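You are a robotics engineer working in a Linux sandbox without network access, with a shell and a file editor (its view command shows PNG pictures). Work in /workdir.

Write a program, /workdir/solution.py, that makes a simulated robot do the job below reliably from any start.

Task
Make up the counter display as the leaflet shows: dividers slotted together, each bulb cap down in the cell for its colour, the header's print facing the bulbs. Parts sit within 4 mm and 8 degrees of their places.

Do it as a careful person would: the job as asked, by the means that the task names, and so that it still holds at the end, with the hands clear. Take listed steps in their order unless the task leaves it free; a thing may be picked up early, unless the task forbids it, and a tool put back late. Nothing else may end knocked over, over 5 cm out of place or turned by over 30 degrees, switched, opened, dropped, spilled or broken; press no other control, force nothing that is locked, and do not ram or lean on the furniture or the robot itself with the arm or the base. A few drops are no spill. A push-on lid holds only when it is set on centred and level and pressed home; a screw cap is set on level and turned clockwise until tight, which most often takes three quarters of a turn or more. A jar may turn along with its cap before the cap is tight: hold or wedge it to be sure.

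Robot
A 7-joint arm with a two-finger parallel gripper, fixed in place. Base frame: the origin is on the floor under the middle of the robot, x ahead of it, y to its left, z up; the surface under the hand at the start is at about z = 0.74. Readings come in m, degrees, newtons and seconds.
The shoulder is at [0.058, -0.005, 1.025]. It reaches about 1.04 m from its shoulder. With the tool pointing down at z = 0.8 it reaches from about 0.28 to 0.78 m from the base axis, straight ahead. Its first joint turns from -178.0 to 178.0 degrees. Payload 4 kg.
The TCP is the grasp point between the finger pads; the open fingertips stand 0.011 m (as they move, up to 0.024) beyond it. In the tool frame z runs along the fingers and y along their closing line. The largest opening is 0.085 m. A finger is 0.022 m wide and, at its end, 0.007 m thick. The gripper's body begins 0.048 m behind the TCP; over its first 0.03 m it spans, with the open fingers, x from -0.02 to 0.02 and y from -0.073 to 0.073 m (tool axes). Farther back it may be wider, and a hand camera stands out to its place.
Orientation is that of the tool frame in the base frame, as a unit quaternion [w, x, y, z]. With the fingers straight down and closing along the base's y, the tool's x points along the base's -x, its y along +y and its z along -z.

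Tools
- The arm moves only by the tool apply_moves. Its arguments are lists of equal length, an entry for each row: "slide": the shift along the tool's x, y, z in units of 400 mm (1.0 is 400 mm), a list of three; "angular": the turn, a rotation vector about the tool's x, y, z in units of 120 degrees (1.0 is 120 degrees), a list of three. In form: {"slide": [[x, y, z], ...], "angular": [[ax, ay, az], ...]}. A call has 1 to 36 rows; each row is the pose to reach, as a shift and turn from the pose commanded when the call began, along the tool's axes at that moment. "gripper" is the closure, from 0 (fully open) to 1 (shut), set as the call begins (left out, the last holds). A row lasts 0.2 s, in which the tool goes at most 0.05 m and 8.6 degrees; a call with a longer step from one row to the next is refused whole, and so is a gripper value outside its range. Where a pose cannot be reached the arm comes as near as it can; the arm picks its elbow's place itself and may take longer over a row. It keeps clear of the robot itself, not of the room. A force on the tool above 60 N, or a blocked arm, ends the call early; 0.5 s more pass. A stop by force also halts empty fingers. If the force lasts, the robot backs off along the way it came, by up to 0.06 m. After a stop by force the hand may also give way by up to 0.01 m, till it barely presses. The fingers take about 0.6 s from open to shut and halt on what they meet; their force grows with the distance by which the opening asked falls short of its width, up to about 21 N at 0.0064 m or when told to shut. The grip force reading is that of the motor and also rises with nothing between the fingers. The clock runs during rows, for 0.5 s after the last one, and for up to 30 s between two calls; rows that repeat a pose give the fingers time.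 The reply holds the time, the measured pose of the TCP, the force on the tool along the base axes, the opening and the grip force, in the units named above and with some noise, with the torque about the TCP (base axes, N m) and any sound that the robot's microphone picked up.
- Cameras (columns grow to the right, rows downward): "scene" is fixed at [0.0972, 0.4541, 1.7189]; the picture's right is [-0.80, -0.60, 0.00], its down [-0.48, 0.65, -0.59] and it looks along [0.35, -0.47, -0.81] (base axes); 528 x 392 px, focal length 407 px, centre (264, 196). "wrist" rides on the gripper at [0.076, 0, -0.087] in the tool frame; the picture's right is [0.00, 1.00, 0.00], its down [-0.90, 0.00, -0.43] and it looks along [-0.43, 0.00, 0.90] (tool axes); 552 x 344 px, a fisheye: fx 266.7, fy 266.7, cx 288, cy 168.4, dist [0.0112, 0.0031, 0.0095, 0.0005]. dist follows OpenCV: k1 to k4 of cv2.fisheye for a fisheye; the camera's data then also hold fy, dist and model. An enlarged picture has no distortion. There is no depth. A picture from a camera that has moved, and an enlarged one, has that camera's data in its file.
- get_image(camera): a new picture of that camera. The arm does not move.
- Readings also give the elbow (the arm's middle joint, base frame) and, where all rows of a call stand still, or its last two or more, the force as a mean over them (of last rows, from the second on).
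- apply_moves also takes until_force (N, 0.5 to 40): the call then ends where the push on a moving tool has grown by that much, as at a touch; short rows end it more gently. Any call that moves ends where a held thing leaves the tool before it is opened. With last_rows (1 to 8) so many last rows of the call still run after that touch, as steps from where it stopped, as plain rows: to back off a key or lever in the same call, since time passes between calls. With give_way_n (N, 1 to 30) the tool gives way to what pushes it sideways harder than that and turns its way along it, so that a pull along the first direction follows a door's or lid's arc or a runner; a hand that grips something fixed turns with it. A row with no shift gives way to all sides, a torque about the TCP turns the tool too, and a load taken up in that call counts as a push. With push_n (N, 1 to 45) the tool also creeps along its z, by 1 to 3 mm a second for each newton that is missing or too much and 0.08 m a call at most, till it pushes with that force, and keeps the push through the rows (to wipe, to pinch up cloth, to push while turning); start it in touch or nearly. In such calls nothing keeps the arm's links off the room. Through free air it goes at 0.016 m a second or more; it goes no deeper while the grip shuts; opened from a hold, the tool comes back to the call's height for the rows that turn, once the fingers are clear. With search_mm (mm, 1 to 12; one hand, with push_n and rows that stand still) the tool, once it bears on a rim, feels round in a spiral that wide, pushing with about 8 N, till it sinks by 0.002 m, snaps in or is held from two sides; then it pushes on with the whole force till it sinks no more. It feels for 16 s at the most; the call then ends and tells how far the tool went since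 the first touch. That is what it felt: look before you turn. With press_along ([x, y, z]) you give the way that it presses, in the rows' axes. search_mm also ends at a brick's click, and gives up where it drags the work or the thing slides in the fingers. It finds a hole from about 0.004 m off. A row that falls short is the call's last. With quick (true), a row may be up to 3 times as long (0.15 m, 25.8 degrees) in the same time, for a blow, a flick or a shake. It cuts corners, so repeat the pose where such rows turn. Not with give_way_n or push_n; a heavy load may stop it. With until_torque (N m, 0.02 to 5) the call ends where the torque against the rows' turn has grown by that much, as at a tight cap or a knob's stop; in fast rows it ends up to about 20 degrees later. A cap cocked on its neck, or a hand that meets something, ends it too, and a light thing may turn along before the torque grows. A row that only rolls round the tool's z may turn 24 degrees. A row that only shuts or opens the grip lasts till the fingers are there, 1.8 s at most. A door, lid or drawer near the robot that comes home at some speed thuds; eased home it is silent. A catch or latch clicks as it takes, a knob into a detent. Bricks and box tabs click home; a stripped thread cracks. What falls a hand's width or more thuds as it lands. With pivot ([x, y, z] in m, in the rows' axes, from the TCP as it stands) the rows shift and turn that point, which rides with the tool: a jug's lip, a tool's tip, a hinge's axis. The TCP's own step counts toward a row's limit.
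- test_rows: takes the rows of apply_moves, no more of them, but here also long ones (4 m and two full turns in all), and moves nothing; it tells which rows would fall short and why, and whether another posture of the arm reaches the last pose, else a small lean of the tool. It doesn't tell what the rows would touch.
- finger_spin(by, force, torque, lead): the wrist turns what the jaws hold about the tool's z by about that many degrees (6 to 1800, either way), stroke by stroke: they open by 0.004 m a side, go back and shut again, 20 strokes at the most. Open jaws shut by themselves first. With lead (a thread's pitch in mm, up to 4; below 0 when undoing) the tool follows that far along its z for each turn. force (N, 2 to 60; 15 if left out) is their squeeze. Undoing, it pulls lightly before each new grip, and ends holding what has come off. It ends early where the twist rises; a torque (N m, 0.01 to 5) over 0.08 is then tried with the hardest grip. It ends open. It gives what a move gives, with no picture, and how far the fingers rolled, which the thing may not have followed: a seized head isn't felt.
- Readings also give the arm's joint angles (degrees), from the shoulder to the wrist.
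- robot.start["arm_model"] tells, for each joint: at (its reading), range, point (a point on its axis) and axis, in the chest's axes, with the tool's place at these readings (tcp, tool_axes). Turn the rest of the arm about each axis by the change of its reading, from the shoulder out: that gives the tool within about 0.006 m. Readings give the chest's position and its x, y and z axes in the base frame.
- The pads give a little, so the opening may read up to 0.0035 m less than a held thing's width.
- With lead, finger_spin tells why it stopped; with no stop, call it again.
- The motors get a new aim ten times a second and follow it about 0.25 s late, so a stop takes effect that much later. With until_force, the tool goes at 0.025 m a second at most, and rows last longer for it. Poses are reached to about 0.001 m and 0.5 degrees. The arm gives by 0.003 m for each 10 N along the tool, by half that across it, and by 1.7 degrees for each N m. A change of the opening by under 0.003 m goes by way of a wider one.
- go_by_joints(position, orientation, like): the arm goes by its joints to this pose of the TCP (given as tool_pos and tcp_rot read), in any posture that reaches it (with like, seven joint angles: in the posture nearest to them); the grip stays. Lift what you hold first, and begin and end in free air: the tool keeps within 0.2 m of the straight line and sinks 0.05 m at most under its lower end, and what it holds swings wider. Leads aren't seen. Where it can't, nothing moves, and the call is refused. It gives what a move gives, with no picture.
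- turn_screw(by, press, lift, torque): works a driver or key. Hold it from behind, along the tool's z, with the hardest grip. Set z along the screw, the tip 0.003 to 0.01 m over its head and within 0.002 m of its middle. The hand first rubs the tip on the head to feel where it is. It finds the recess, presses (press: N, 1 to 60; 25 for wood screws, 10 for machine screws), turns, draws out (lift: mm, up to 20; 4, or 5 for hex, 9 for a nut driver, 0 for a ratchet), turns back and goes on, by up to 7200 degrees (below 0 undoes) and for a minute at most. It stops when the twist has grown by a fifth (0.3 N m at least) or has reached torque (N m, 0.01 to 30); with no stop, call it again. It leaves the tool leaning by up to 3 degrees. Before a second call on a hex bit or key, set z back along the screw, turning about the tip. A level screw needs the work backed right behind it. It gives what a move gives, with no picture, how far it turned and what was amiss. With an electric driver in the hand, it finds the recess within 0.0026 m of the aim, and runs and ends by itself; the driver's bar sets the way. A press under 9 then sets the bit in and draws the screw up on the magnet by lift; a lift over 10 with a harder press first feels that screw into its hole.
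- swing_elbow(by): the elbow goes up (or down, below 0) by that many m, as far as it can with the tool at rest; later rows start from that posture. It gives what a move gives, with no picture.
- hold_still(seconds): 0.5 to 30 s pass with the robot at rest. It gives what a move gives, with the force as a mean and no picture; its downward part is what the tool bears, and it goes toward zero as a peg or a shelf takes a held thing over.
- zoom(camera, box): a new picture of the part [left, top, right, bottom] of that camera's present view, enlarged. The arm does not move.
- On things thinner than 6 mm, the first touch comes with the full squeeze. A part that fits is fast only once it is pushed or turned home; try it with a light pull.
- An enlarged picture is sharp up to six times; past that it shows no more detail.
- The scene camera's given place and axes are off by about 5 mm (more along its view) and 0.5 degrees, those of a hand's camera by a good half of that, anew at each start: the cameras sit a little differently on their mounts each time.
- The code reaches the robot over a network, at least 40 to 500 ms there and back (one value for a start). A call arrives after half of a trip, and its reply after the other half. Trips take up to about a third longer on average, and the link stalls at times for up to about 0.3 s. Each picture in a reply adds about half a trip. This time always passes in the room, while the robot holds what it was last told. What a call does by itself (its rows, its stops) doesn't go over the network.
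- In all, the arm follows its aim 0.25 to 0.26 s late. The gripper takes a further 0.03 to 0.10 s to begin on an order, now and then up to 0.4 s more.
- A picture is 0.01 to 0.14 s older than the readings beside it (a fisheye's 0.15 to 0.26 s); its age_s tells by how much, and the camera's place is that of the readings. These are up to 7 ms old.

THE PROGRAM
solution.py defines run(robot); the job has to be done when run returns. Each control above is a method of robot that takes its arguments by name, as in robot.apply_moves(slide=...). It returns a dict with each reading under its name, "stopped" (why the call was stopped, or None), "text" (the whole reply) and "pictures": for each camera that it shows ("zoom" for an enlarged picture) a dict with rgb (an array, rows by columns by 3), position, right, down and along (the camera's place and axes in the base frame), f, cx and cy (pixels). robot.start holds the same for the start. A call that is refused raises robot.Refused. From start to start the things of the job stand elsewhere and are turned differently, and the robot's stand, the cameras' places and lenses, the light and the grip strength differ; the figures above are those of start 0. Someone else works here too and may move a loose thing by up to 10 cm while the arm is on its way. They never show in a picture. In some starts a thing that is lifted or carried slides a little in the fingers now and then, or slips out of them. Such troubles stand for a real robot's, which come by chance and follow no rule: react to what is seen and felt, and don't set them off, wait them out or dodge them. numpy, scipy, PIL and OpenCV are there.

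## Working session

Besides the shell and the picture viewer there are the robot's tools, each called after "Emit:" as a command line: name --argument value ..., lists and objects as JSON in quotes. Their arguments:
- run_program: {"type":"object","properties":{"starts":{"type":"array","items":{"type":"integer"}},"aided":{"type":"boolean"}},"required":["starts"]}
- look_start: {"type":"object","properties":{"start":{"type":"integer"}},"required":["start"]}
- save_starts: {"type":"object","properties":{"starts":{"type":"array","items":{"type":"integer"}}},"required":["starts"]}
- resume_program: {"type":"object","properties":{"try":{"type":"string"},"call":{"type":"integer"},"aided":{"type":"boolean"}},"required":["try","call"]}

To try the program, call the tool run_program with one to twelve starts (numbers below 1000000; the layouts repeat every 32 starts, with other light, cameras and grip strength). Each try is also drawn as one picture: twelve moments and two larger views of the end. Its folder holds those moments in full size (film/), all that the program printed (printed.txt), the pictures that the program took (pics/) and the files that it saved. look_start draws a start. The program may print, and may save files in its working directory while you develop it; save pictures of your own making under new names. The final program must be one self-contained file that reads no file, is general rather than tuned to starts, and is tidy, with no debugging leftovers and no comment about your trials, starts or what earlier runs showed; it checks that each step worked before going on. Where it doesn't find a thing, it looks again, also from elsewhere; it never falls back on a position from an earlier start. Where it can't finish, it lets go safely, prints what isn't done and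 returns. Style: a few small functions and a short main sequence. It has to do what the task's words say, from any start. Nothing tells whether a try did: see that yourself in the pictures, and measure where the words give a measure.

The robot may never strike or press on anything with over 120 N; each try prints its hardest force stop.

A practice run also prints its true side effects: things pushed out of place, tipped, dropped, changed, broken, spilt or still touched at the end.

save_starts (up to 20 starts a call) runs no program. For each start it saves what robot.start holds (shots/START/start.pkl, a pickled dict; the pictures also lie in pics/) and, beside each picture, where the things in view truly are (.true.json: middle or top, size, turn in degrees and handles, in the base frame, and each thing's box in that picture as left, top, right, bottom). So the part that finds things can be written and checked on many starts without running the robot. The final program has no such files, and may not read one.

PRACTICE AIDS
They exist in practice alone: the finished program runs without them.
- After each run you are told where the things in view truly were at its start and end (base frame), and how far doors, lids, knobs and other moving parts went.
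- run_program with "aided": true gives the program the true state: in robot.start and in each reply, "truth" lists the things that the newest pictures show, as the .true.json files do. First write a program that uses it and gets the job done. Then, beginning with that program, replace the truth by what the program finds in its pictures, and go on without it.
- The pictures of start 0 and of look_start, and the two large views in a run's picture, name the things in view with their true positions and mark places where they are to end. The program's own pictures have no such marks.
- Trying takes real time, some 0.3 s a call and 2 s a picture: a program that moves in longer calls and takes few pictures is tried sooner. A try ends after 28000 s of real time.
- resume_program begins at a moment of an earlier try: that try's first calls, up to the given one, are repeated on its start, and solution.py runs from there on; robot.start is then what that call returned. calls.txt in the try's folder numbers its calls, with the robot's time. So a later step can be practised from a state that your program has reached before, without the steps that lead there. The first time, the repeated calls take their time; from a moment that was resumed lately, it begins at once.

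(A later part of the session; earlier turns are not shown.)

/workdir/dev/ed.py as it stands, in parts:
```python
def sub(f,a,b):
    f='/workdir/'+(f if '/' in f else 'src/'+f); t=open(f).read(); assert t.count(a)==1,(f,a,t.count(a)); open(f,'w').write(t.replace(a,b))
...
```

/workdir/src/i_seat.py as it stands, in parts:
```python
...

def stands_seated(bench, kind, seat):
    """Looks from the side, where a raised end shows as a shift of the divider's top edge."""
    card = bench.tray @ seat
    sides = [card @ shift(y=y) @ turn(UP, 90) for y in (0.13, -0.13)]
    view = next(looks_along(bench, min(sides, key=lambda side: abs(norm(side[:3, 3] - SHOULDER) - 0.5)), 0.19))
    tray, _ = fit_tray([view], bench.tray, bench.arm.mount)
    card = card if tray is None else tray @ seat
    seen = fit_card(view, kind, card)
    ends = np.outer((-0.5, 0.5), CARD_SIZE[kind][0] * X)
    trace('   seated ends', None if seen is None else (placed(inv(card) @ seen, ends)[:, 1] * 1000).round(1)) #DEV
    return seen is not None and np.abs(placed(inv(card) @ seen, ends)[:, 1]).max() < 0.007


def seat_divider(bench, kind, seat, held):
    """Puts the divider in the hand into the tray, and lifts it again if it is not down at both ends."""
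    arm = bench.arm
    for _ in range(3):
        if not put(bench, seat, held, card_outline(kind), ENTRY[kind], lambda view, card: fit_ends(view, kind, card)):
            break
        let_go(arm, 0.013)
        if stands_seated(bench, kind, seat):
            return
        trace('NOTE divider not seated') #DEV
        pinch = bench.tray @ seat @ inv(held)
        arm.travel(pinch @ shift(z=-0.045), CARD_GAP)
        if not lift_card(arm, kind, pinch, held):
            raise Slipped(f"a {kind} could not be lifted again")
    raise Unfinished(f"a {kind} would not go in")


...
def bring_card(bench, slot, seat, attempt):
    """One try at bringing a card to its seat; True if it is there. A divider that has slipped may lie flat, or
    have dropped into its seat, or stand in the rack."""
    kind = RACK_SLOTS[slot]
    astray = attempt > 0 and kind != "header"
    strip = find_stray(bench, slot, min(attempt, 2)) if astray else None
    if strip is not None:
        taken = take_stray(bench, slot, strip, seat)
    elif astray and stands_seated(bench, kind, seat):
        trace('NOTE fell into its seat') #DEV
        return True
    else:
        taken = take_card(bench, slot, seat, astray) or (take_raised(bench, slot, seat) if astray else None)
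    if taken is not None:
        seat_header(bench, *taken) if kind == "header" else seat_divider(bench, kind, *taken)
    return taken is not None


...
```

```bash
cd /workdir; cat src/g_cards.py src/f_put.py
```

```text
# ---------------------------------------------------------------- dividers and header

CARD_GAP = 0.019
# How a card is pinched: the grip's depth, the depth of the line that the hand leans about, its leans, its opening.
PINCHES = {"header": (0.014, 0.007, range(-18, 19, 3), CARD_GAP),
           "standing": (0.011, 0.016, range(-30, 31, 3), CARD_GAP),
           "out of its slot": (0.011, 0.005, range(-30, 31, 3), 0.011),
           "lying": (0.011, 0.026, (-50, -45), 0.031)}
ASTRIDE = shift(0, 0.009, -0.018)  # from the pinch to where the fingers have both edges of a lying divider between them
GRIP_OFFSETS = {"long divider": np.arange(-0.091, 0.1, 0.013), "short divider": (-0.062, -0.014, 0, 0.014, 0.062),
                "header": np.arange(-0.108, 0.11, 0.012)}


def card_outline(kind):
    length, _, height = CARD_SIZE[kind]
    return strokes(box(-length / 2, length / 2, -height, 0), 8)[:, 0] @ turn(X, 90)[:3, :3].T


def plan_card_grip(bench, slot, card, seat, pinch):
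    """Chooses how to hold a card: (tool in the card's frame, the hand's lean across it, its seat, the cost), or None.
    The lean keeps the hand off the header or brings the card within reach; the card follows it once lifted."""
    kind, (depth, hinge, rolls, opening) = RACK_SLOTS[slot], PINCHES[pinch]
    length, _, height = CARD_SIZE[kind]
    at_card = bench.obstacles(slot) + [card_solid(other, bench.tray @ place, 0.006) for other, place in bench.seated]
    at_tray, wide, narrow = bench.obstacles(slot, walls=False), hand_outline(opening), hand_outline(CARD_GAP)
    outline, rise = card_outline(kind), HOVER - seat[2, 3] + height

    def poses(offset, side, pitch, roll, flip):
        grip = shift(offset, 0, -depth) @ turn(Y, pitch) @ turn(UP, side) @ DOWN @ shift(z=-tips(0))
        return grip, shift(z=-hinge) @ turn(X, roll) @ shift(z=hinge), seat @ turn(UP, flip)

    def costs(offset, side, pitch, roll, flip):
        yield 60 * abs(offset) + 0.7 * abs(pitch) + 0.6 * abs(roll)
        yield 500 * abs(offset) if kind == "header" else sight(offset, side, pitch)
        yield placing(offset, side, pitch, flip)
        grip, lean, place = poses(offset, side, pitch, roll, flip)
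        pick = card @ lean @ (ASTRIDE if pinch == "lying" else shift()) @ grip
        yield max(strain(pick), strain(pick @ shift(z=-0.045)), strain(shift(z=0.03) @ pick))
        yield abs(twist(pick) - twist(bench.tray @ place @ grip)) / 60
        yield crowding(np.r_[placed(pick, wide), placed(pick @ shift(z=-0.045), wide),
                             placed(shift(z=0.03) @ card @ lean, outline)], at_card)

    @functools.cache
    def sight(offset, side, pitch):
        grip = poses(offset, side, pitch, 0, 0)[0]
        end = max(placed(inv(grip), [length / 2 * X, -length / 2 * X]), key=lambda point: point[0])
        slant = np.degrees(np.arctan2(CAMERA[0] - end[0], end[2] - CAMERA[2]))
        return 0.3 * abs(slant - 3) if -6 < slant < 25 else 25

    @functools.cache
    def placing(offset, side, pitch, flip):
        grip, _, place = poses(offset, side, pitch, 0, flip)
        down = bench.tray @ place @ grip
        return max(strain(down), strain(shift(z=rise) @ down)) + crowding(placed(down, narrow), at_tray)

    best = cheapest(itertools.product(GRIP_OFFSETS[kind], (0, 180), range(-35, 36, 5), rolls,
                                      (0,) if kind == "header" else (0, 180)), costs)
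    return best and (*poses(*best), sum(costs(*best)))


def find_header_end(bench, slot):
    """Looks closely at one end of the header, as neither shows once the hand is over its middle."""
    card = bench.card(slot)
    for target in sorted(placed(card, [0.087 * X, -0.087 * X]), key=lambda point: -norm(point - bench.tray[:3, 3])):
        view = look_at(bench, target, 0.17)
        seen = fit_card(view, "header", card)
        seen = seen if seen is None else fit_ends(view, "header", seen)
        DEV.card(seen, "header") #DEV
        if seen is not None:
            bench.rack = seen @ inv(card) @ bench.rack
            return True
    return False


def search_dividers(view, bench, yaws):
    """Finds the rack by its dividers. Its last place is favoured, lest a missing one pass for a shift by one slot."""
    found = [(favour * score, rack) for half, favour in ((0.01, 1.2), (0.14, 1.0))
             for score, rack in search_rack(view, bench.slots[:-1], bench.rack[:2, 3], half, yaws, 0.002)]
    return sorted(found, key=lambda entry: -entry[0])


def spot_divider(view, kind, card):
    """Refines a divider's pose in the rack. After a slip it may stand in a trough beside its slot."""
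    for guess in (card, card @ shift(y=-0.021), card @ shift(y=0.021)):
        seen = fit_card(view, kind, guess)
        if seen is not None and apart(seen, guess) < 0.012:
            return seen
    return card


def slid_along(view, kind, card):
    """Shifts a divider's pose along its length to where its top edge shows best."""
    marks = np.arange(-0.19, 0.19, 0.002)
    pixels = view.pixels(placed(card, grid(marks, (-0.001, 0, 0.001))))
    tone = np.nan_to_num(sample(view.card_tone(kind), pixels).max(0) - 0.03) * view.shows(pixels[1])
    covered = [np.clip(20 * tone, -1, 1)[np.abs(marks - mark) < CARD_SIZE[kind][0] / 2].sum() for mark in marks]
    return card @ shift(marks[np.argmax(covered - 100 * np.abs(marks))])


def find_card(bench, slot, disturbed):
    """Looks for the rack from above, by the cards that are still in it. Returns the card's pose, or None."""
    header, yaws = slot == LAST_SLOT, bearing(bench.rack[:, 0]) + np.arange(-40, 41, 2)
    if header and find_header_end(bench, slot):
        return bench.card(slot)
    ahead = placed(bench.card(slot), -0.03 * header * Y)
    for distance, angle in ((0.28, None), (0.36, 90), (0.36, 270)):
        view = look_at(bench, ahead, distance, angle)
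        found = search_header(view, ahead[:2], yaws) if header else search_dividers(view, bench, yaws)
        trace('   rack', [round(float(s), 2) for s, _ in found], found and apart(found[0][1], bench.rack)) #DEV
        if found and found[0][0] > 0.27:
            bench.rack = found[0][1]
            if not header:
                card = spot_divider(view, RACK_SLOTS[slot], bench.card(slot))
                return slid_along(view, RACK_SLOTS[slot], card) if disturbed else card
            if find_header_end(bench, slot):
                return bench.card(slot)
    return None


def lift_card(arm, kind, pose, held):
    """Pinches a card at the tool's pose and lifts it; held is the card's pose in the tool frame. True if it came."""
    if arm.feel(pose) and 0.0012 < arm.grip(0) < 0.009:
        arm.load = placed(held, card_outline(kind))
        if arm.line(shift(z=0.03) @ arm.pose, 0.008):
            return True
    let_go(arm, CARD_GAP)
    return False


def take_card(bench, slot, seat, disturbed):
    """Lifts the card out of the rack. Returns its seat and its pose in the tool frame, or None."""
    arm, kind, found = bench.arm, RACK_SLOTS[slot], find_card(bench, slot, disturbed)
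    if found is None:
        return None
    trace('   from slot', (placed(inv(bench.card(slot)), found[:3, 3]) * 1000).round(1)) #DEV
    in_slot = apart(found, bench.card(slot)) < 0.007
    pinch = "header" if kind == "header" else "standing" if in_slot else "out of its slot"
    plan = plan_card_grip(bench, slot, found, seat, pinch)
    if plan is None:
        raise Unfinished(f"a {kind} is out of reach")
    grip, lean, place, _ = plan
    arm.travel(found @ lean @ grip @ shift(z=-0.045), PINCHES[pinch][3])
    view = arm.look()
    card = fit_card(view, kind, found)
    if card is None or apart(card, found) > 0.01:
        return None
    seen = None if kind == "header" else fit_ends(view, kind, card)
    card = card if seen is None else seen
    DEV.card(card, kind) #DEV
    if in_slot:
        bench.rack = card @ inv(bench.card(slot)) @ bench.rack
    return (place, inv(grip)) if lift_card(arm, kind, card @ lean @ grip, inv(grip)) else None


# ---------------------------------------------------------------- putting a thing into the tray

EASY_REACH = 0.48


def aim(bench, seat, held, outline, measure):
    """Carries the thing in the hand over its seat in the tray's frame and looks at both. held is its pose in
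    the tool frame, and is returned as refined by measure(view, pose)."""
    arm = bench.arm
    for looked_from_above in (False, True):
        arm.load = placed(held, outline)
        arm.travel(shift(z=HOVER - placed(seat, outline)[:, 2].min()) @ bench.tray @ seat @ inv(held))
        view = arm.look()
        tray, seen = fit_tray([view], bench.tray, arm.mount, bench.filled)[0], measure(view, view.tool @ held)
        trace('   held', None if seen is None else (inv(held) @ inv(view.tool) @ seen)[:3, 3], 'tray', None if tray is None else (inv(bench.tray) @ tray)[:2, 3]) #DEV
        DEV.held(view.tool, held, seen) #DEV
        held = held if seen is None else inv(view.tool) @ seen
        bench.tray = bench.tray if tray is None else tray
        if tray is not None or looked_from_above:
            return held
        find_tray(bench)


def put(bench, seat, held, outline, entry, measure):
    """Lowers the thing in the hand to its seat; entry is how far above it the thing may first touch.
    True once it is down, with the hand still shut."""
    arm = bench.arm
    for width in (4, 5, 7, 9):
        held = aim(bench, seat, held, outline, measure)
        down = bench.tray @ seat @ inv(held)
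        if arm.feel(shift(z=entry + 0.004) @ down):
            arm.trim(shift(z=entry + 0.004) @ down)
            arm.feel(shift(z=-entry - 0.008) @ arm.pose, 5.0, 0.003)
        trace('   short of seat', arm.measured[2, 3] - down[2, 3]) #DEV
        for options in ({}, {}, {"search_mm": width}):
            if 0.005 < arm.measured[2, 3] - down[2, 3] < entry:
                arm.press(**options)
                trace('NOTE pressed', len(options), round((arm.measured[2, 3] - down[2, 3]) * 1000)) #DEV
        if arm.measured[2, 3] - down[2, 3] < 0.005:
            return True
        arm.line(shift(z=0.015) @ arm.pose)
    return False


def free_spot(bench):
    """Looks for a roomy place on the table that is easy to reach: near the hand, else farther to either side."""
    step, spots = 0.005, []
    for azimuth in bearing(bench.arm.pose[:3, 3] - SHOULDER) + np.array([0, -25, 25]):
        target = SHOULDER + placed(turn(UP, azimuth), (EASY_REACH, 0, TABLE - SHOULDER[2]))
        view = look_at(bench, target, 0.4)
        bare, places = view.from_above(view.table(), target, 0.3, TABLE, step)
        room = step * cv2.distanceTransform(np.pad(bare > 0.5, 1).astype(np.uint8), cv2.DIST_L2, 5)[1:-1, 1:-1]
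        merit = np.minimum(room, 0.09) - 2.5 * (norm((places - SHOULDER)[..., :2], axis=-1) - EASY_REACH) ** 2
        spots.append((merit.max(), places.reshape(-1, 3)[merit.argmax()]))
        trace('NOTE free spot', spots[-1], room.ravel()[merit.argmax()]) #DEV
        if merit.max() > 0.055:
            break
    return max(spots, key=lambda entry: entry[0])[1]


def put_aside(bench):
    """Lowers the thing in the hand onto a free part of the table, and lets go."""
    arm = bench.arm
    carried = turn(UP, -bearing(arm.pose[:3, 3] - SHOULDER)) @ shift(*-arm.pose[:3, 3]) @ arm.pose
    spot = free_spot(bench)
    pose = turn(UP, bearing(spot - SHOULDER)) @ carried
    arm.travel(shift(*spot + (0.07 - placed(pose, arm.load)[:, 2].min()) * UP) @ pose)
    arm.feel(shift(*spot + 0.025 * UP) @ pose, 6.0)
    let_go(arm, arm.opening + 0.015)


def let_go(arm, width):
    """Opens a little and draws the fingers out."""
    arm.load = arm.load[:0]
    arm.grip(width)
    arm.line(shift(z=0.02) @ arm.pose @ shift(z=-0.03))
```

```bash
cd /workdir; python - <<'E'
import glob,re,numpy as np
vals=[]
for f in sorted(glob.glob('runs/*/log.txt')):
    for l in open(f):
        if 'seated ends' in l:
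            m=re.findall(r'-?\d+\.?\d*',l.split('seated ends')[1])
            if len(m)==2: vals.append((max(abs(float(x)) for x in m),f.split('/')[1],m))
vals.sort(reverse=True)
print(len(vals)); 
for v in vals[:30]: print(v)
print(np.percentile([v[0] for v in vals],[50,90,99]))
E
```

```text
797
(25.4, '071_start1039', ['-8.1', '-25.4'])
(25.1, '071_start1039', ['-8.', '-25.1'])
(24.4, '071_start1039', ['-8.9', '-24.4'])
(24.3, '071_start1039', ['-9.', '-24.3'])
(24.1, '071_start1039', ['-8.9', '-24.1'])
(21.4, '071_start1043', ['7.5', '21.4'])
(15.3, '057_start1027', ['-8.9', '-15.3'])
(15.2, '071_start1047', ['8.3', '15.2'])
(15.0, '064_start1019', ['8.5', '15.'])
(14.9, '064_start1019', ['8.9', '14.9'])
(14.2, '057_start1027', ['-8.', '-14.2'])
(14.1, '059_start1035', ['7.9', '14.1'])
(13.7, '070_start1043', ['13.7', '-2.9'])
(13.5, '064_start1006', ['13.5', '6.8'])
(12.5, '064_start1006', ['12.5', '6.9'])
(12.4, '064_start1006', ['12.4', '6.6'])
(12.3, '071_start1043', ['12.3', '12.1'])
(11.6, '064_start1019', ['7.5', '11.6'])
(11.6, '042_start120', ['11.6', '-0.9'])
(10.1, '057_start1030', ['-0.1', '10.1'])
(9.7, '057_start1030', ['1.1', '9.7'])
(9.2, '057_start1030', ['-2.6', '9.2'])
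(6.5, '071_start1039', ['6.5', '-6.'])
(5.7, '044_start120', ['0.3', '-5.7'])
(5.1, '042_start120', ['0.8', '-5.1'])
(5.1, '038_start76', ['4.7', '5.1'])
(4.0, '038_start50', ['1.8', '-4.'])
(3.9, '049_start166', ['-3.8', '3.9'])
(3.8, '042_start110', ['0.7', '-3.8'])
(3.6, '061_start1025', ['1.6', '-3.6'])
[ 0.8    2.    15.008]
```

```bash
cd /workdir; python - <<'E'
import sys; sys.path.insert(0,'dev')
from ed import *
sub('i_seat.py','def stands_seated(bench, kind, seat):','def stands_seated(bench, kind, seat, within):')
sub('i_seat.py','[:, 1]).max() < 0.007','[:, 1]).max() < within')
sub('i_seat.py','        if stands_seated(bench, kind, seat):','        if stands_seated(bench, kind, seat, 0.007):')
sub('i_seat.py','elif astray and stands_seated(bench, kind, seat):','elif astray and stands_seated(bench, kind, seat, 0.005):')
E
python build.py final; awk 'length>120' solution.py; grep -n -i -E "DEV|trace|truth" solution.py; python -m pyflakes solution.py 2>&1 | head; md5sum solution.py; cp solution.py /tmp/final_072.py; rm -rf /tmp/src_072; cp -r src /tmp/src_072; sed -n 1,490p solution.py
```

```text
1595 lines
python3.13: No module named pyflakes
8f1ab0e620e61a5ac6f6baeffed7b5d7  solution.py
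"""Makes up the counter display: the dividers, the bulbs by the leaflet's plan, then the header card."""
import contextlib
import functools
import heapq
import itertools

import cv2
import numpy as np
from numpy.linalg import inv, norm
from scipy.optimize import least_squares
from scipy.spatial.transform import Rotation

X, Y, UP = np.eye(3)
TABLE = 0.74

# The tray's frame lies under the middle of its cells: x along the rows, y toward the header's slot.
CELL, HOLE_RADIUS = 0.062, 0.0136
SEAT, FLOOR, RIM, BACK_RIM = TABLE + 0.004, TABLE + 0.022, TABLE + 0.0405, TABLE + 0.0585
TRAY_SIDE, TRAY_FRONT, TRAY_BACK, HEADER_SLOT = 0.131, -0.0968, 0.1038, 0.09825
TRAY_PARTS = [(-TRAY_SIDE, TRAY_SIDE, TRAY_FRONT, TRAY_BACK, FLOOR), (-TRAY_SIDE, TRAY_SIDE, TRAY_FRONT, -0.093, RIM),
              (-TRAY_SIDE, -0.124, TRAY_FRONT, TRAY_BACK, RIM), (0.124, TRAY_SIDE, TRAY_FRONT, TRAY_BACK, RIM),
              (-TRAY_SIDE, TRAY_SIDE, 0.093, TRAY_BACK, RIM), (-TRAY_SIDE, TRAY_SIDE, 0.1, TRAY_BACK, BACK_RIM)]
CELLS = [((column - 1.5) * CELL, (1 - row) * CELL, 0.0) for row in range(3) for column in range(4)]

# A card's frame lies in the middle of its top edge, x along it. Sizes are length, thickness, height.
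CARD_SIZE = {"long divider": (0.254, 0.0027, 0.026), "short divider": (0.184, 0.0027, 0.026),
             "header": (0.244, 0.0025, 0.150)}
NOTCHES = {"long divider": (-CELL, 0, CELL), "short divider": (-CELL / 2, CELL / 2)}  # in the top, in the bottom edge
RACK_FOOT, RACK_TOP, CHAMFER = TABLE + 0.008, TABLE + 0.018, 0.0015
RACK_SLOTS = {-0.084: "short divider", -0.042: "short divider", 0.0: "short divider",
              0.042: "long divider", 0.084: "long divider", 0.125: "header"}
LAST_SLOT = max(RACK_SLOTS)

# A bulb's frame lies in the middle of its globe, z away from the cap.
GLOBE, STEM, CAP_RADIUS = 0.0225, 0.050, 0.013
LYING, LEANING = 76, 50  # its tilt flat on the table, and the tilt taken for one that rests on something else
HUES = {"red": (4, 16), "yellow": (54, 13), "green": (112, 26), "blue": (216, 16)}
TRAY_TINT = (1.04, 1.0, 0.93)  # the tray's cream, in the light that the hues are given for
CONTRASTS = {"red": (1, -1, 0), "yellow": (1, 0, -1), "green": (0, 1, -1.45), "blue": (0, -1, 1)}

# The leaflet's frame lies under the middle of its plan "from above", x to the reader's right.
PLAN_PITCH, PLAN_HEIGHT, LEAFLET_LEAN = 0.0211, TABLE + 0.0435, 30


class Unfinished(Exception):
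    """A step could not be done."""


class Slipped(Exception):
    """The thing in the hand has left it."""


# ---------------------------------------------------------------- geometry

def unit(v):
    return v / np.maximum(norm(v, axis=-1, keepdims=True), 1e-12)


def bearing(v):
    return np.degrees(np.arctan2(v[1], v[0]))


def wrap(degrees):
    return (degrees + 180) % 360 - 180


def shift(x=0.0, y=0.0, z=0.0):
    pose = np.eye(4)
    pose[:3, 3] = x, y, z
    return pose


def turn(axis, degrees=1.0):
    pose = np.eye(4)
    pose[:3, :3] = cv2.Rodrigues(np.asarray(axis, float) * np.radians(degrees))[0]
    return pose


def turn_of(pose):
    return Rotation.from_matrix(pose[:3, :3]).as_rotvec(degrees=True)


def standing(x, y, yaw):
    return shift(x, y) @ turn(UP, yaw)


def placed(pose, points):
    return np.asarray(points, float) @ pose[:3, :3].T + pose[:3, 3]


def between(a, b, share):
    step = inv(a) @ b
    return a @ shift(*step[:3, 3] * share) @ turn(turn_of(step), share)


def apart(a, b):
    """How far two poses differ, in m, with a degree counted as a millimetre."""
    return max(norm(a[:3, 3] - b[:3, 3]), norm(turn_of(inv(a) @ b)) / 1000)


def box(x0, x1, y0, y1, z=0.0):
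    return np.array([[x0, y0, z], [x1, y0, z], [x1, y1, z], [x0, y1, z]])


def grid(xs, ys, z=0.0):
    return np.array([[(x, y, z) for x in xs] for y in ys])


def ring(radius, count):
    angles = np.arange(count) * 2 * np.pi / count
    return radius * np.c_[np.cos(angles), np.sin(angles), np.zeros(count)]


def strokes(corners, count):
    """Short strokes (pairs of points) spread along each side of a polygon."""
    shares = (np.arange(count)[:, None, None] + np.array([[0.5], [0.6]])) / count
    return np.concatenate([a + shares * (b - a) for a, b in zip(corners, np.roll(corners, -1, 0))])


def solid(pose, low, high, rounding=0.0):
    """An obstacle: a box between two corners in the given frame, grown by the rounding."""
    return pose @ shift(*np.add(low, high) / 2), np.subtract(high, low) / 2, rounding


def clearance(points, solids):
    least, columns = np.inf, np.vstack([points.T, np.ones(len(points))])
    for pose, half, rounding in solids:
        beyond = np.abs(inv(pose)[:3] @ columns) - half[:, None]
        depth = beyond.max(0).min()
        if depth - rounding < least:
            least = min(least, (depth if depth < 0 else norm(beyond.clip(0), axis=0).min()) - rounding)
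    return least


def cheapest(options, costs):
    """The option that costs least, or None. costs(*option) yields its costs, the quickly known ones first."""
    queue = [(0.0, i, option, costs(*option)) for i, option in enumerate(options)]
    while queue[0][0] < np.inf:
        total, i, option, rest = queue[0]
        cost = next(rest, None)
        if cost is None:
            return option
        heapq.heapreplace(queue, (total + cost, i, option, rest))
    return None


# ---------------------------------------------------------------- pictures

def sample(image, pixels):
    return cv2.remap(image, pixels.astype(np.float32), None, cv2.INTER_LINEAR, borderMode=cv2.BORDER_REPLICATE)


class View:
    """A picture with its camera. The mount is the camera's shift and turn in its own axes; the gains undo its cast."""

    def __init__(self, picture, mount=np.zeros(6), gains=1.0):
        self.picture = picture
        self.rgb = cv2.GaussianBlur(np.float32(picture["rgb"] / 255 * gains), (0, 0), 0.7)
        self.hsv = cv2.split(cv2.cvtColor(self.rgb, cv2.COLOR_RGB2HSV))
        self.centre = np.array([picture["cx"], picture["cy"]]) - 0.5
        self.remount(mount)

    def remount(self, mount):
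        axes = np.array([self.picture[key] for key in ("right", "down", "along")], float)
        self.origin = self.picture["position"] + mount[:3] @ axes
        self.axes = turn(mount[3:])[:3, :3] @ axes
        return self

    def _bend(self, angle):
        return 1 + sum(k * angle ** (2 * i + 2) for i, k in enumerate(self.picture["dist"]))

    def pixels(self, points):
        local = (points - self.origin) @ self.axes.T
        if self.picture.get("model") == "fisheye":
            angle = np.arctan2(np.hypot(local[..., :1], local[..., 1:2]), local[..., 2:])
            flat = unit(local[..., :2]) * angle * self._bend(angle)
        else:
            flat = local[..., :2] / np.maximum(local[..., 2:], 1e-3)
        return flat * self.picture["f"] + self.centre

    def rays(self, pixels):
        flat = (np.asarray(pixels, float) - self.centre) / self.picture["f"]
        if self.picture.get("model") != "fisheye":
            return unit(np.concatenate([flat, np.ones_like(flat[..., :1])], -1)) @ self.axes
        bent = angle = norm(flat, axis=-1, keepdims=True)
        for _ in range(6):
            angle = bent / self._bend(angle)
        return np.concatenate([unit(flat) * np.sin(angle), np.cos(angle)], -1) @ self.axes

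    def at_height(self, pixels, z):
        rays = self.rays(pixels)
        return self.origin + rays * (z - self.origin[2]) / np.minimum(rays[..., 2:], -1e-3)

    def shows(self, pixels, margin=2, rows=None):
        return ((pixels >= margin) & (pixels < (self.rgb.shape[1] - margin, rows or len(self.rgb) - margin))).all(-1)

    def from_above(self, image, centre, half, z, step):
        """The image as a square map of the plane at height z, with the place of each map pixel."""
        ticks = np.arange(-round(half / step), round(half / step) + 1) * step
        x, y = np.meshgrid(centre[0] + ticks, centre[1] + ticks)
        places = np.dstack([x, y, np.full_like(x, z)])
        pixels = self.pixels(places)
        return sample(image, pixels) * self.shows(pixels, 0), places

    def tinted(self, hue, width, saturation=0.25, value=0.2):
        h, s, v = self.hsv
        return ((np.abs(wrap(h - hue)) < width) & (s > saturation) & (v > value)).astype(np.float32)

    def table(self):
        return self.tinted(160, 14, 0.25, 0.1)

    def pale(self):
        grey = self.rgb.min(2)
        return np.minimum(grey / np.percentile(grey, 99), 1.0).astype(np.float32)

    def uncovered(self):
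        """One where nothing of a bulb, a divider or the hand is near, else not a number."""
        covered = sum(self.tinted(*hue, 0.4, 0.45) for hue in HUES.values()) + self.tinted(35, 13, 0.35)
        covered[FINGER_ROW - 10:] += self.hsv[2][FINGER_ROW - 10:] < 0.25
        return np.where(cv2.dilate(covered, np.ones((3, 3))) > 0, np.nan, 1).astype(np.float32)

    def card_tone(self, kind):
        """An image in which the edge of such a card is bright."""
        image = self.rgb @ np.float32((1, 0, 0) if kind == "header" else (1, 0, -1))
        image[FINGER_ROW:] = np.nan
        return image

    def tan(self):
        return np.clip(6 * (self.rgb[..., 0] - self.rgb[..., 2]), 0, 1) * self.tinted(35, 13, 0.15)

    def tan_face(self):
        """Where a divider's face shows. Turned up to the light, it may be overexposed to a pale yellow."""
        bleached = (self.picture["rgb"][..., 0] > 245) * (self.hsv[1] < 0.45) * self.tinted(55, 15, 0.12)
        tinted = np.maximum(self.tinted(35, 13, 0.15), bleached)
        return np.clip((6 + 10 * bleached) * (self.rgb[..., 0] - self.rgb[..., 2] - 0.13), 0, 1) * tinted


def search(view, layers, centre, half, yaws, step):
    """Lays a pattern over the view near the centre. A layer is (image, height, extent, bright shapes,
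    dark shapes). Returns the best fitting separate poses as (contrast, pose), the best first."""
    size = round(0.19 / step)
    maps = [view.from_above(image, centre, half + size * step, z, step) for image, z, *_ in layers]
    scores = []
    for yaw in yaws:
        score = 0
        for (plan, _), (_, _, extent, bright, dark) in zip(maps, layers):
            pattern = np.zeros((2 * size + 1, 2 * size + 1), np.float32)
            for sign, shape in [(-1, extent)] + [(1, s) for s in bright] + [(-1, s) for s in dark]:
                corners = placed(turn(UP, yaw), shape)[:, :2] / step + size
                cv2.fillPoly(pattern, [np.round(corners * 16).astype(np.int32)], sign, shift=4)
            pattern = (pattern > 0) / (pattern > 0).sum() - (pattern < 0) / (pattern < 0).sum()
            score = score + cv2.matchTemplate(plan, pattern.astype(np.float32), cv2.TM_CCORR) / len(layers)
        scores.append(score)
    best, which = np.max(scores, 0), np.argmax(scores, 0)
    places = maps[0][1][size:-size, size:-size]
    found = []
    while len(found) < 3 and best.max() > 0:
        at = np.unravel_index(best.argmax(), best.shape)
        found.append((best[at], standing(*places[at][:2], yaws[which[at]])))
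        best[norm(places - places[at], axis=-1) < 0.15] = 0
    return found


def find_edges(image, marks, reach):
    """For strokes in pixels, the nearby edges that are bright on their left: places, normals, whether found."""
    normals = unit(marks[:, 1] - marks[:, 0])[:, ::-1] * [1, -1]
    offsets = np.arange(-reach - 1, reach + 1.01, 0.25)
    profiles = sample(image, marks[:, None, 0] + offsets[:, None] * normals[:, None])
    slopes, offsets = np.nan_to_num(profiles[:, 8:] - profiles[:, :-8]), offsets[4:-4]
    steepest, peaks = slopes.max(1, keepdims=True), offsets[slopes.argmax(1)]
    weights = np.maximum(slopes - 0.6 * steepest, 1e-9) * (np.abs(offsets - peaks[:, None]) < 1.6)
    places = marks[:, 0] + normals * (weights @ offsets / weights.sum(1))[:, None]
    inside = ((places > 1.5) & (places < np.array(image.shape[::-1]) - 2.5)).all(1)
    return places, normals, inside & (steepest[:, 0] > 0.04) & (np.abs(peaks) < reach)


def fit(images, model, spread, reaches=(6, 3, 2)):
    """Fits an outline to the images' edges. model(x) gives its strokes in each image; x starts at zero and
    is expected within the spread. Returns x and, for each stroke, whether it lies on an edge."""
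    x = np.zeros(len(spread))
    for reach in reaches:
        edges = [find_edges(image, marks, reach) for image, marks in zip(images, model(x * spread))]
        places, normals, found = (np.concatenate(part) for part in zip(*edges))

        def misses(x):
            return ((np.concatenate(model(x * spread))[:, 0] - places) * normals).sum(1) * found

        x = least_squares(lambda x: np.r_[misses(x), 0.3 * x], x, loss="cauchy", f_scale=reach / 4, max_nfev=12).x
    return x * spread, found & (np.abs(misses(x)) < 1.0)


# ---------------------------------------------------------------- the arm

SHOULDER, UPPER_ARM, FOREARM, HAND = np.array([0.06, 0.0, 1.025]), 0.4208, 0.3143, 0.3096
DOWN = turn(Y, 180)
OPEN, CRUISE = 0.085, TABLE + 0.23
HOVER = TABLE + 0.088  # a carried thing waits with its lowest point at this height
CAMERA, CAMERA_LEAN, SIGHT = np.array([0.0762, 0.0, -0.0865]), 25.5, unit(np.array([-0.2, 0.0, 1.0]))
FINGER_ROW = 205  # the hand's pictures are free of the fingers above this row


def tips(opening):
    """How far the fingertips stand beyond the TCP."""
    return np.sqrt(0.0575 ** 2 - (opening / 2 - 0.0057) ** 2) - 0.033


def hand_outline(opening):
    """Points on the gripper, the wrist and the cameras, in the tool frame."""
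    end, side = tips(opening), opening / 2
    heights = [-0.24, -0.11, -0.088, -0.064, end - 0.050, end - 0.037, end - 0.033, end]
    depths = [0.042, 0.042, 0.036, 0.020, 0.018, 0.013, 0.011, 0.011]
    widths = [0.042, 0.042, 0.060, 0.064 + side / 5, side + 0.032, side + 0.018, side + 0.007, side + 0.007]
    sections = [box(-0.007, 0.007, -side - y, side + y, end - z) for y in (0.01, 0.013) for z in (0.013, 0.025)]
    sections += [box(0.058, 0.102, -0.024, 0.024, z) for z in (-0.08, -0.10, -0.12)]
    sections += [box(-0.058, 0.0, -0.025, 0.025, z) for z in (-0.09, -0.125)]
    sections += [box(0.0, 0.078, -0.047, 0.047, z) for z in (-0.14, -0.17)]
    for z in np.r_[heights, np.arange(-0.22, end, 0.012)]:
        x, y = np.interp(z, heights, depths), np.interp(z, heights, widths)
        sections.append(box(-x, x, -y, y, z))
    return np.concatenate(sections + [strokes(section, 4)[:, 0] for section in sections])


def twist(pose):
    """The last joint's turn from its stop (0 to 360) with the elbow up, or None if the pose is out of reach."""
    wrist = pose[:3, 3] - HAND * pose[:3, 2] - SHOULDER
    span = norm(wrist)
    if not 0.27 < span < 0.726:
        return None
    along = (UPPER_ARM ** 2 - FOREARM ** 2 + span ** 2) / (2 * span)
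    elbow = along * unit(wrist) + np.sqrt(UPPER_ARM ** 2 - along ** 2) * unit(UP - wrist * wrist[2] / span ** 2)
    forearm = unit(wrist - elbow) @ pose[:3, :3]
    return bearing(-forearm) % 360 if -0.40 < forearm[2] < 0.985 else None


def strain(pose):
    """A cost for being near the last joint's stop; infinite out of reach."""
    angle = twist(pose)
    return np.inf if angle is None else 3 * max(0.0, 18 - abs(wrap(angle)))


def polar(pose, angle):
    """The pose as azimuth, radius, height, yaw and lean; the yaw is counted on for the given twist."""
    offset, z = pose[:3, 3] - SHOULDER, pose[:3, 2]
    lean = unit(np.cross(z, UP)) * np.degrees(np.arccos(np.clip(-z[2], -1, 1)))
    yaw, azimuth = bearing((turn(-lean) @ pose @ DOWN)[:3, 0]), bearing(offset)
    return np.array([azimuth, norm(offset[:2]), pose[2, 3], azimuth + angle + wrap(yaw - azimuth - angle), *lean])


def from_polar(azimuth, radius, height, yaw, *lean):
    x, y, _ = SHOULDER + radius * turn(UP, azimuth)[:3, 0]
    return shift(x, y, height) @ turn(lean) @ turn(UP, yaw) @ DOWN


def viewpoint(target, distance, angle, slant=0):
    """A tool pose with about the given twist and outward lean whose camera sees the target past the fingers."""
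    for lean in sorted(range(-30, 70, 5), key=lambda lean: abs(lean - slant)):
        pose = (shift(*target) @ turn(UP, bearing(target - SHOULDER)) @ turn(Y, -lean) @ turn(UP, angle) @ DOWN
                @ shift(*-(CAMERA + distance * SIGHT)))
        if twist(pose) is not None:
            return pose
    raise Unfinished("a place to be looked at is out of reach")


class Arm:
    """Keeps track of the commanded pose, on which all rows build, and of the latest readings."""

    def __init__(self, robot):
        self.robot, self.mount, self.gains, self.bias = robot, np.zeros(6), np.ones(3), np.zeros(3)
        self.keep_off, self.load = [], np.zeros((0, 3))
        self._read(robot.start)
        self.pose = self.measured

    def _read(self, reply):
        self.measured = shift(*reply["tool_pos"] + self.bias)
        self.measured[:3, :3] = Rotation.from_quat(np.roll(reply["tcp_rot"], -1)).as_matrix()
        self.opening, self.joints = reply["gripper_width"], reply["joint angles"]
        self.force, self.torque = np.array(reply["force"]), np.array(reply["torque"])
        if len(self.load) and (self.opening < 0.0012 or "left the tool" in (reply["stopped"] or "")):
            self.pose, self.load = self.measured, self.load[:0]
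            raise Slipped("a thing slipped out of the fingers")
        return reply

    def look(self):
        """A picture from the hand, with the tool's pose at that moment."""
        view = View(self.robot.get_image(camera="wrist")["pictures"]["wrist"], self.mount, self.gains)
        camera = shift(*view.picture["position"])
        camera[:3, :3] = np.transpose([view.picture[key] for key in ("right", "down", "along")])
        view.tool = camera @ inv(shift(*CAMERA) @ turn(Y, -CAMERA_LEAN) @ turn(UP, 90))
        self.bias += 0.2 * (view.tool - self.measured)[:3, 3].clip(-0.001, 0.001)
        self.pose, self.measured = between(self.pose, view.tool, 0.6), view.tool
        return view

    def follow(self, path, **options):
        """Runs through the poses, one a row. False if the arm stopped short."""
        while path:
            steps = itertools.takewhile(lambda step: norm(turn_of(step)) < 135, inv(self.pose) @ path[:36])
            slides, turns = zip(*[(list(step[:3, 3] / 0.4), list(turn_of(step) / 120)) for step in steps])
            reply = self._read(self.robot.apply_moves(slide=list(slides), angular=list(turns), **options))
            self.pose, path = path[len(slides) - 1], path[len(slides):]
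            if reply["stopped"] or apart(self.pose, self.measured) > 0.008:
                self.pose = self.measured
                return False
        return True

    def glide(self, way, pace=0.046, **options):
        """Follows a finely given way from the present pose at an even pace, easing in and out."""
        way = [self.pose] + way
        steps = [inv(a) @ b for a, b in zip(way, way[1:])]
        effort = np.cumsum([0] + [max(norm(s[:3, 3]) / pace, norm(turn_of(s)) / 7.8, 1e-6) for s in steps])
        rows = np.r_[0.5, np.ones(int(effort[-1])), 0.5, 0.1, 0.0]
        marks = np.interp(np.cumsum(rows) / rows.sum() * effort[-1], effort, np.arange(len(way)))
        before = np.minimum(marks.astype(int), len(way) - 2)
        return self.follow([between(way[i], way[i + 1], mark - i) for i, mark in zip(before, marks)], **options)

    def line(self, goal, pace=0.03, **options):
        return self.glide([goal], pace, **options)

    def feel(self, goal, force=4.0, step=0.005):
        """Goes slowly in a straight line. False if it met something on the way."""
        count = int(apart(self.pose, goal) / step) + 1
        return self.follow([between(self.pose, goal, (i + 1) / count) for i in range(count)], until_force=force)

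    def tangled(self):
        """Whether the shoulder or the wrist is flipped over, so that its joints would soon meet their stops."""
        swivel = wrap(self.joints[0] - bearing(self.pose[:3, 3] - SHOULDER))
        return abs(swivel) > 90 or abs(self.joints[4]) > 110 or self.joints[5] < -20

    def untangle(self):
        """Brings the arm back to its usual posture, high up and near the base."""
        self.line(shift(z=max(0.01, CRUISE - self.pose[2, 3])) @ self.pose)
        azimuth, _, _, yaw, *_ = polar(self.pose, 180)
        places = [from_polar(azimuth, radius, height, yaw, 0, 0, 0)
                  for radius, height in ((0.45, 1.08), (0.48, 1.05), (0.51, 1.02), (0.42, 1.1), (0.45, 1.02))]
        for start, goal in itertools.product(places, places):
            if goal is places[0]:
                self.line(shift(*(start - self.pose)[:3, 3]) @ self.pose)
            quaternion = np.roll(Rotation.from_matrix(goal[:3, :3]).as_quat(), 1)
            with contextlib.suppress(self.robot.Refused):
                self._read(self.robot.go_by_joints(position=list(goal[:3, 3]), orientation=list(quaternion),
                                                   like=[azimuth, 20, 0, 80, 0, 80, twist(goal) - 180]))
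                self.pose = self.measured
                return

    def travel(self, goal, opening=None):
        """Goes up, round the base and down to the goal. Where the way is blocked or out of reach, the arm
        draws in and the hand leans less."""
        if self.tangled():
            self.untangle()
        start, end = polar(self.pose, self.joints[6] + 180), polar(goal, twist(goal) or 180)
        outline = np.r_[hand_outline(self.opening), self.load]
        height = max(min(start[2], end[2]), CRUISE, HOVER + 0.02 + outline[:, 2].max())
        corners = [start, end]
        if max(norm((goal - self.pose)[:2, 3]) / 0.03, abs(end[3] - start[3]) / 15, norm((end - start)[4:]) / 10) > 1:
            corners[1:1] = [np.r_[c[:2], max(c[2], height), c[3:]] for c in corners]
        way = []
        for a, b in zip(corners, corners[1:]):
            for place in np.linspace(a, b, 21)[1:]:
                while place[1] > 0.45 and (twist(from_polar(*place)) is None or
                                           clearance(placed(from_polar(*place), outline), self.keep_off) < 0.012):
                    place[1] -= 0.004
                while norm(place[4:]) > 10 and twist(from_polar(*place)) is None:
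                    place[4:] *= 0.9
                way.append(from_polar(*place))
        return self.glide(way + [goal], **({} if opening is None else {"gripper": 1 - opening / OPEN}))

    def trim(self, goal, point=None):
        """Shifts sideways until a point of the tool frame, else the load's foot, is where the goal would have it."""
        if point is None:
            heights = placed(goal, self.load)[:, 2]
            point = self.load[heights < heights.min() + 0.002].mean(0)
        for _ in range(2):
            x, y, _ = placed(goal, point) - placed(self.measured, point)
            if np.hypot(x, y) > 0.0007:
                self.follow([shift(0.8 * x, 0.8 * y) @ self.pose] * 2)

    def press(self, **options):
        """Pushes down lightly for a moment; with search_mm it also feels round for an opening."""
        still = [[0.0, 0.0, 0.0]] * 6
        self._read(self.robot.apply_moves(slide=still, angular=still, push_n=7, press_along=list(-self.pose[2, :3]),
                                          **options))
        self.pose = self.measured

    def grip(self, opening):
        self.follow([self.pose], gripper=1 - opening / OPEN)
        return self.opening


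# ---------------------------------------------------------------- finding things

TRAY_OUTLINE = np.concatenate([strokes(box(-TRAY_SIDE, TRAY_SIDE, TRAY_FRONT, TRAY_BACK, RIM), 24)] + [
```

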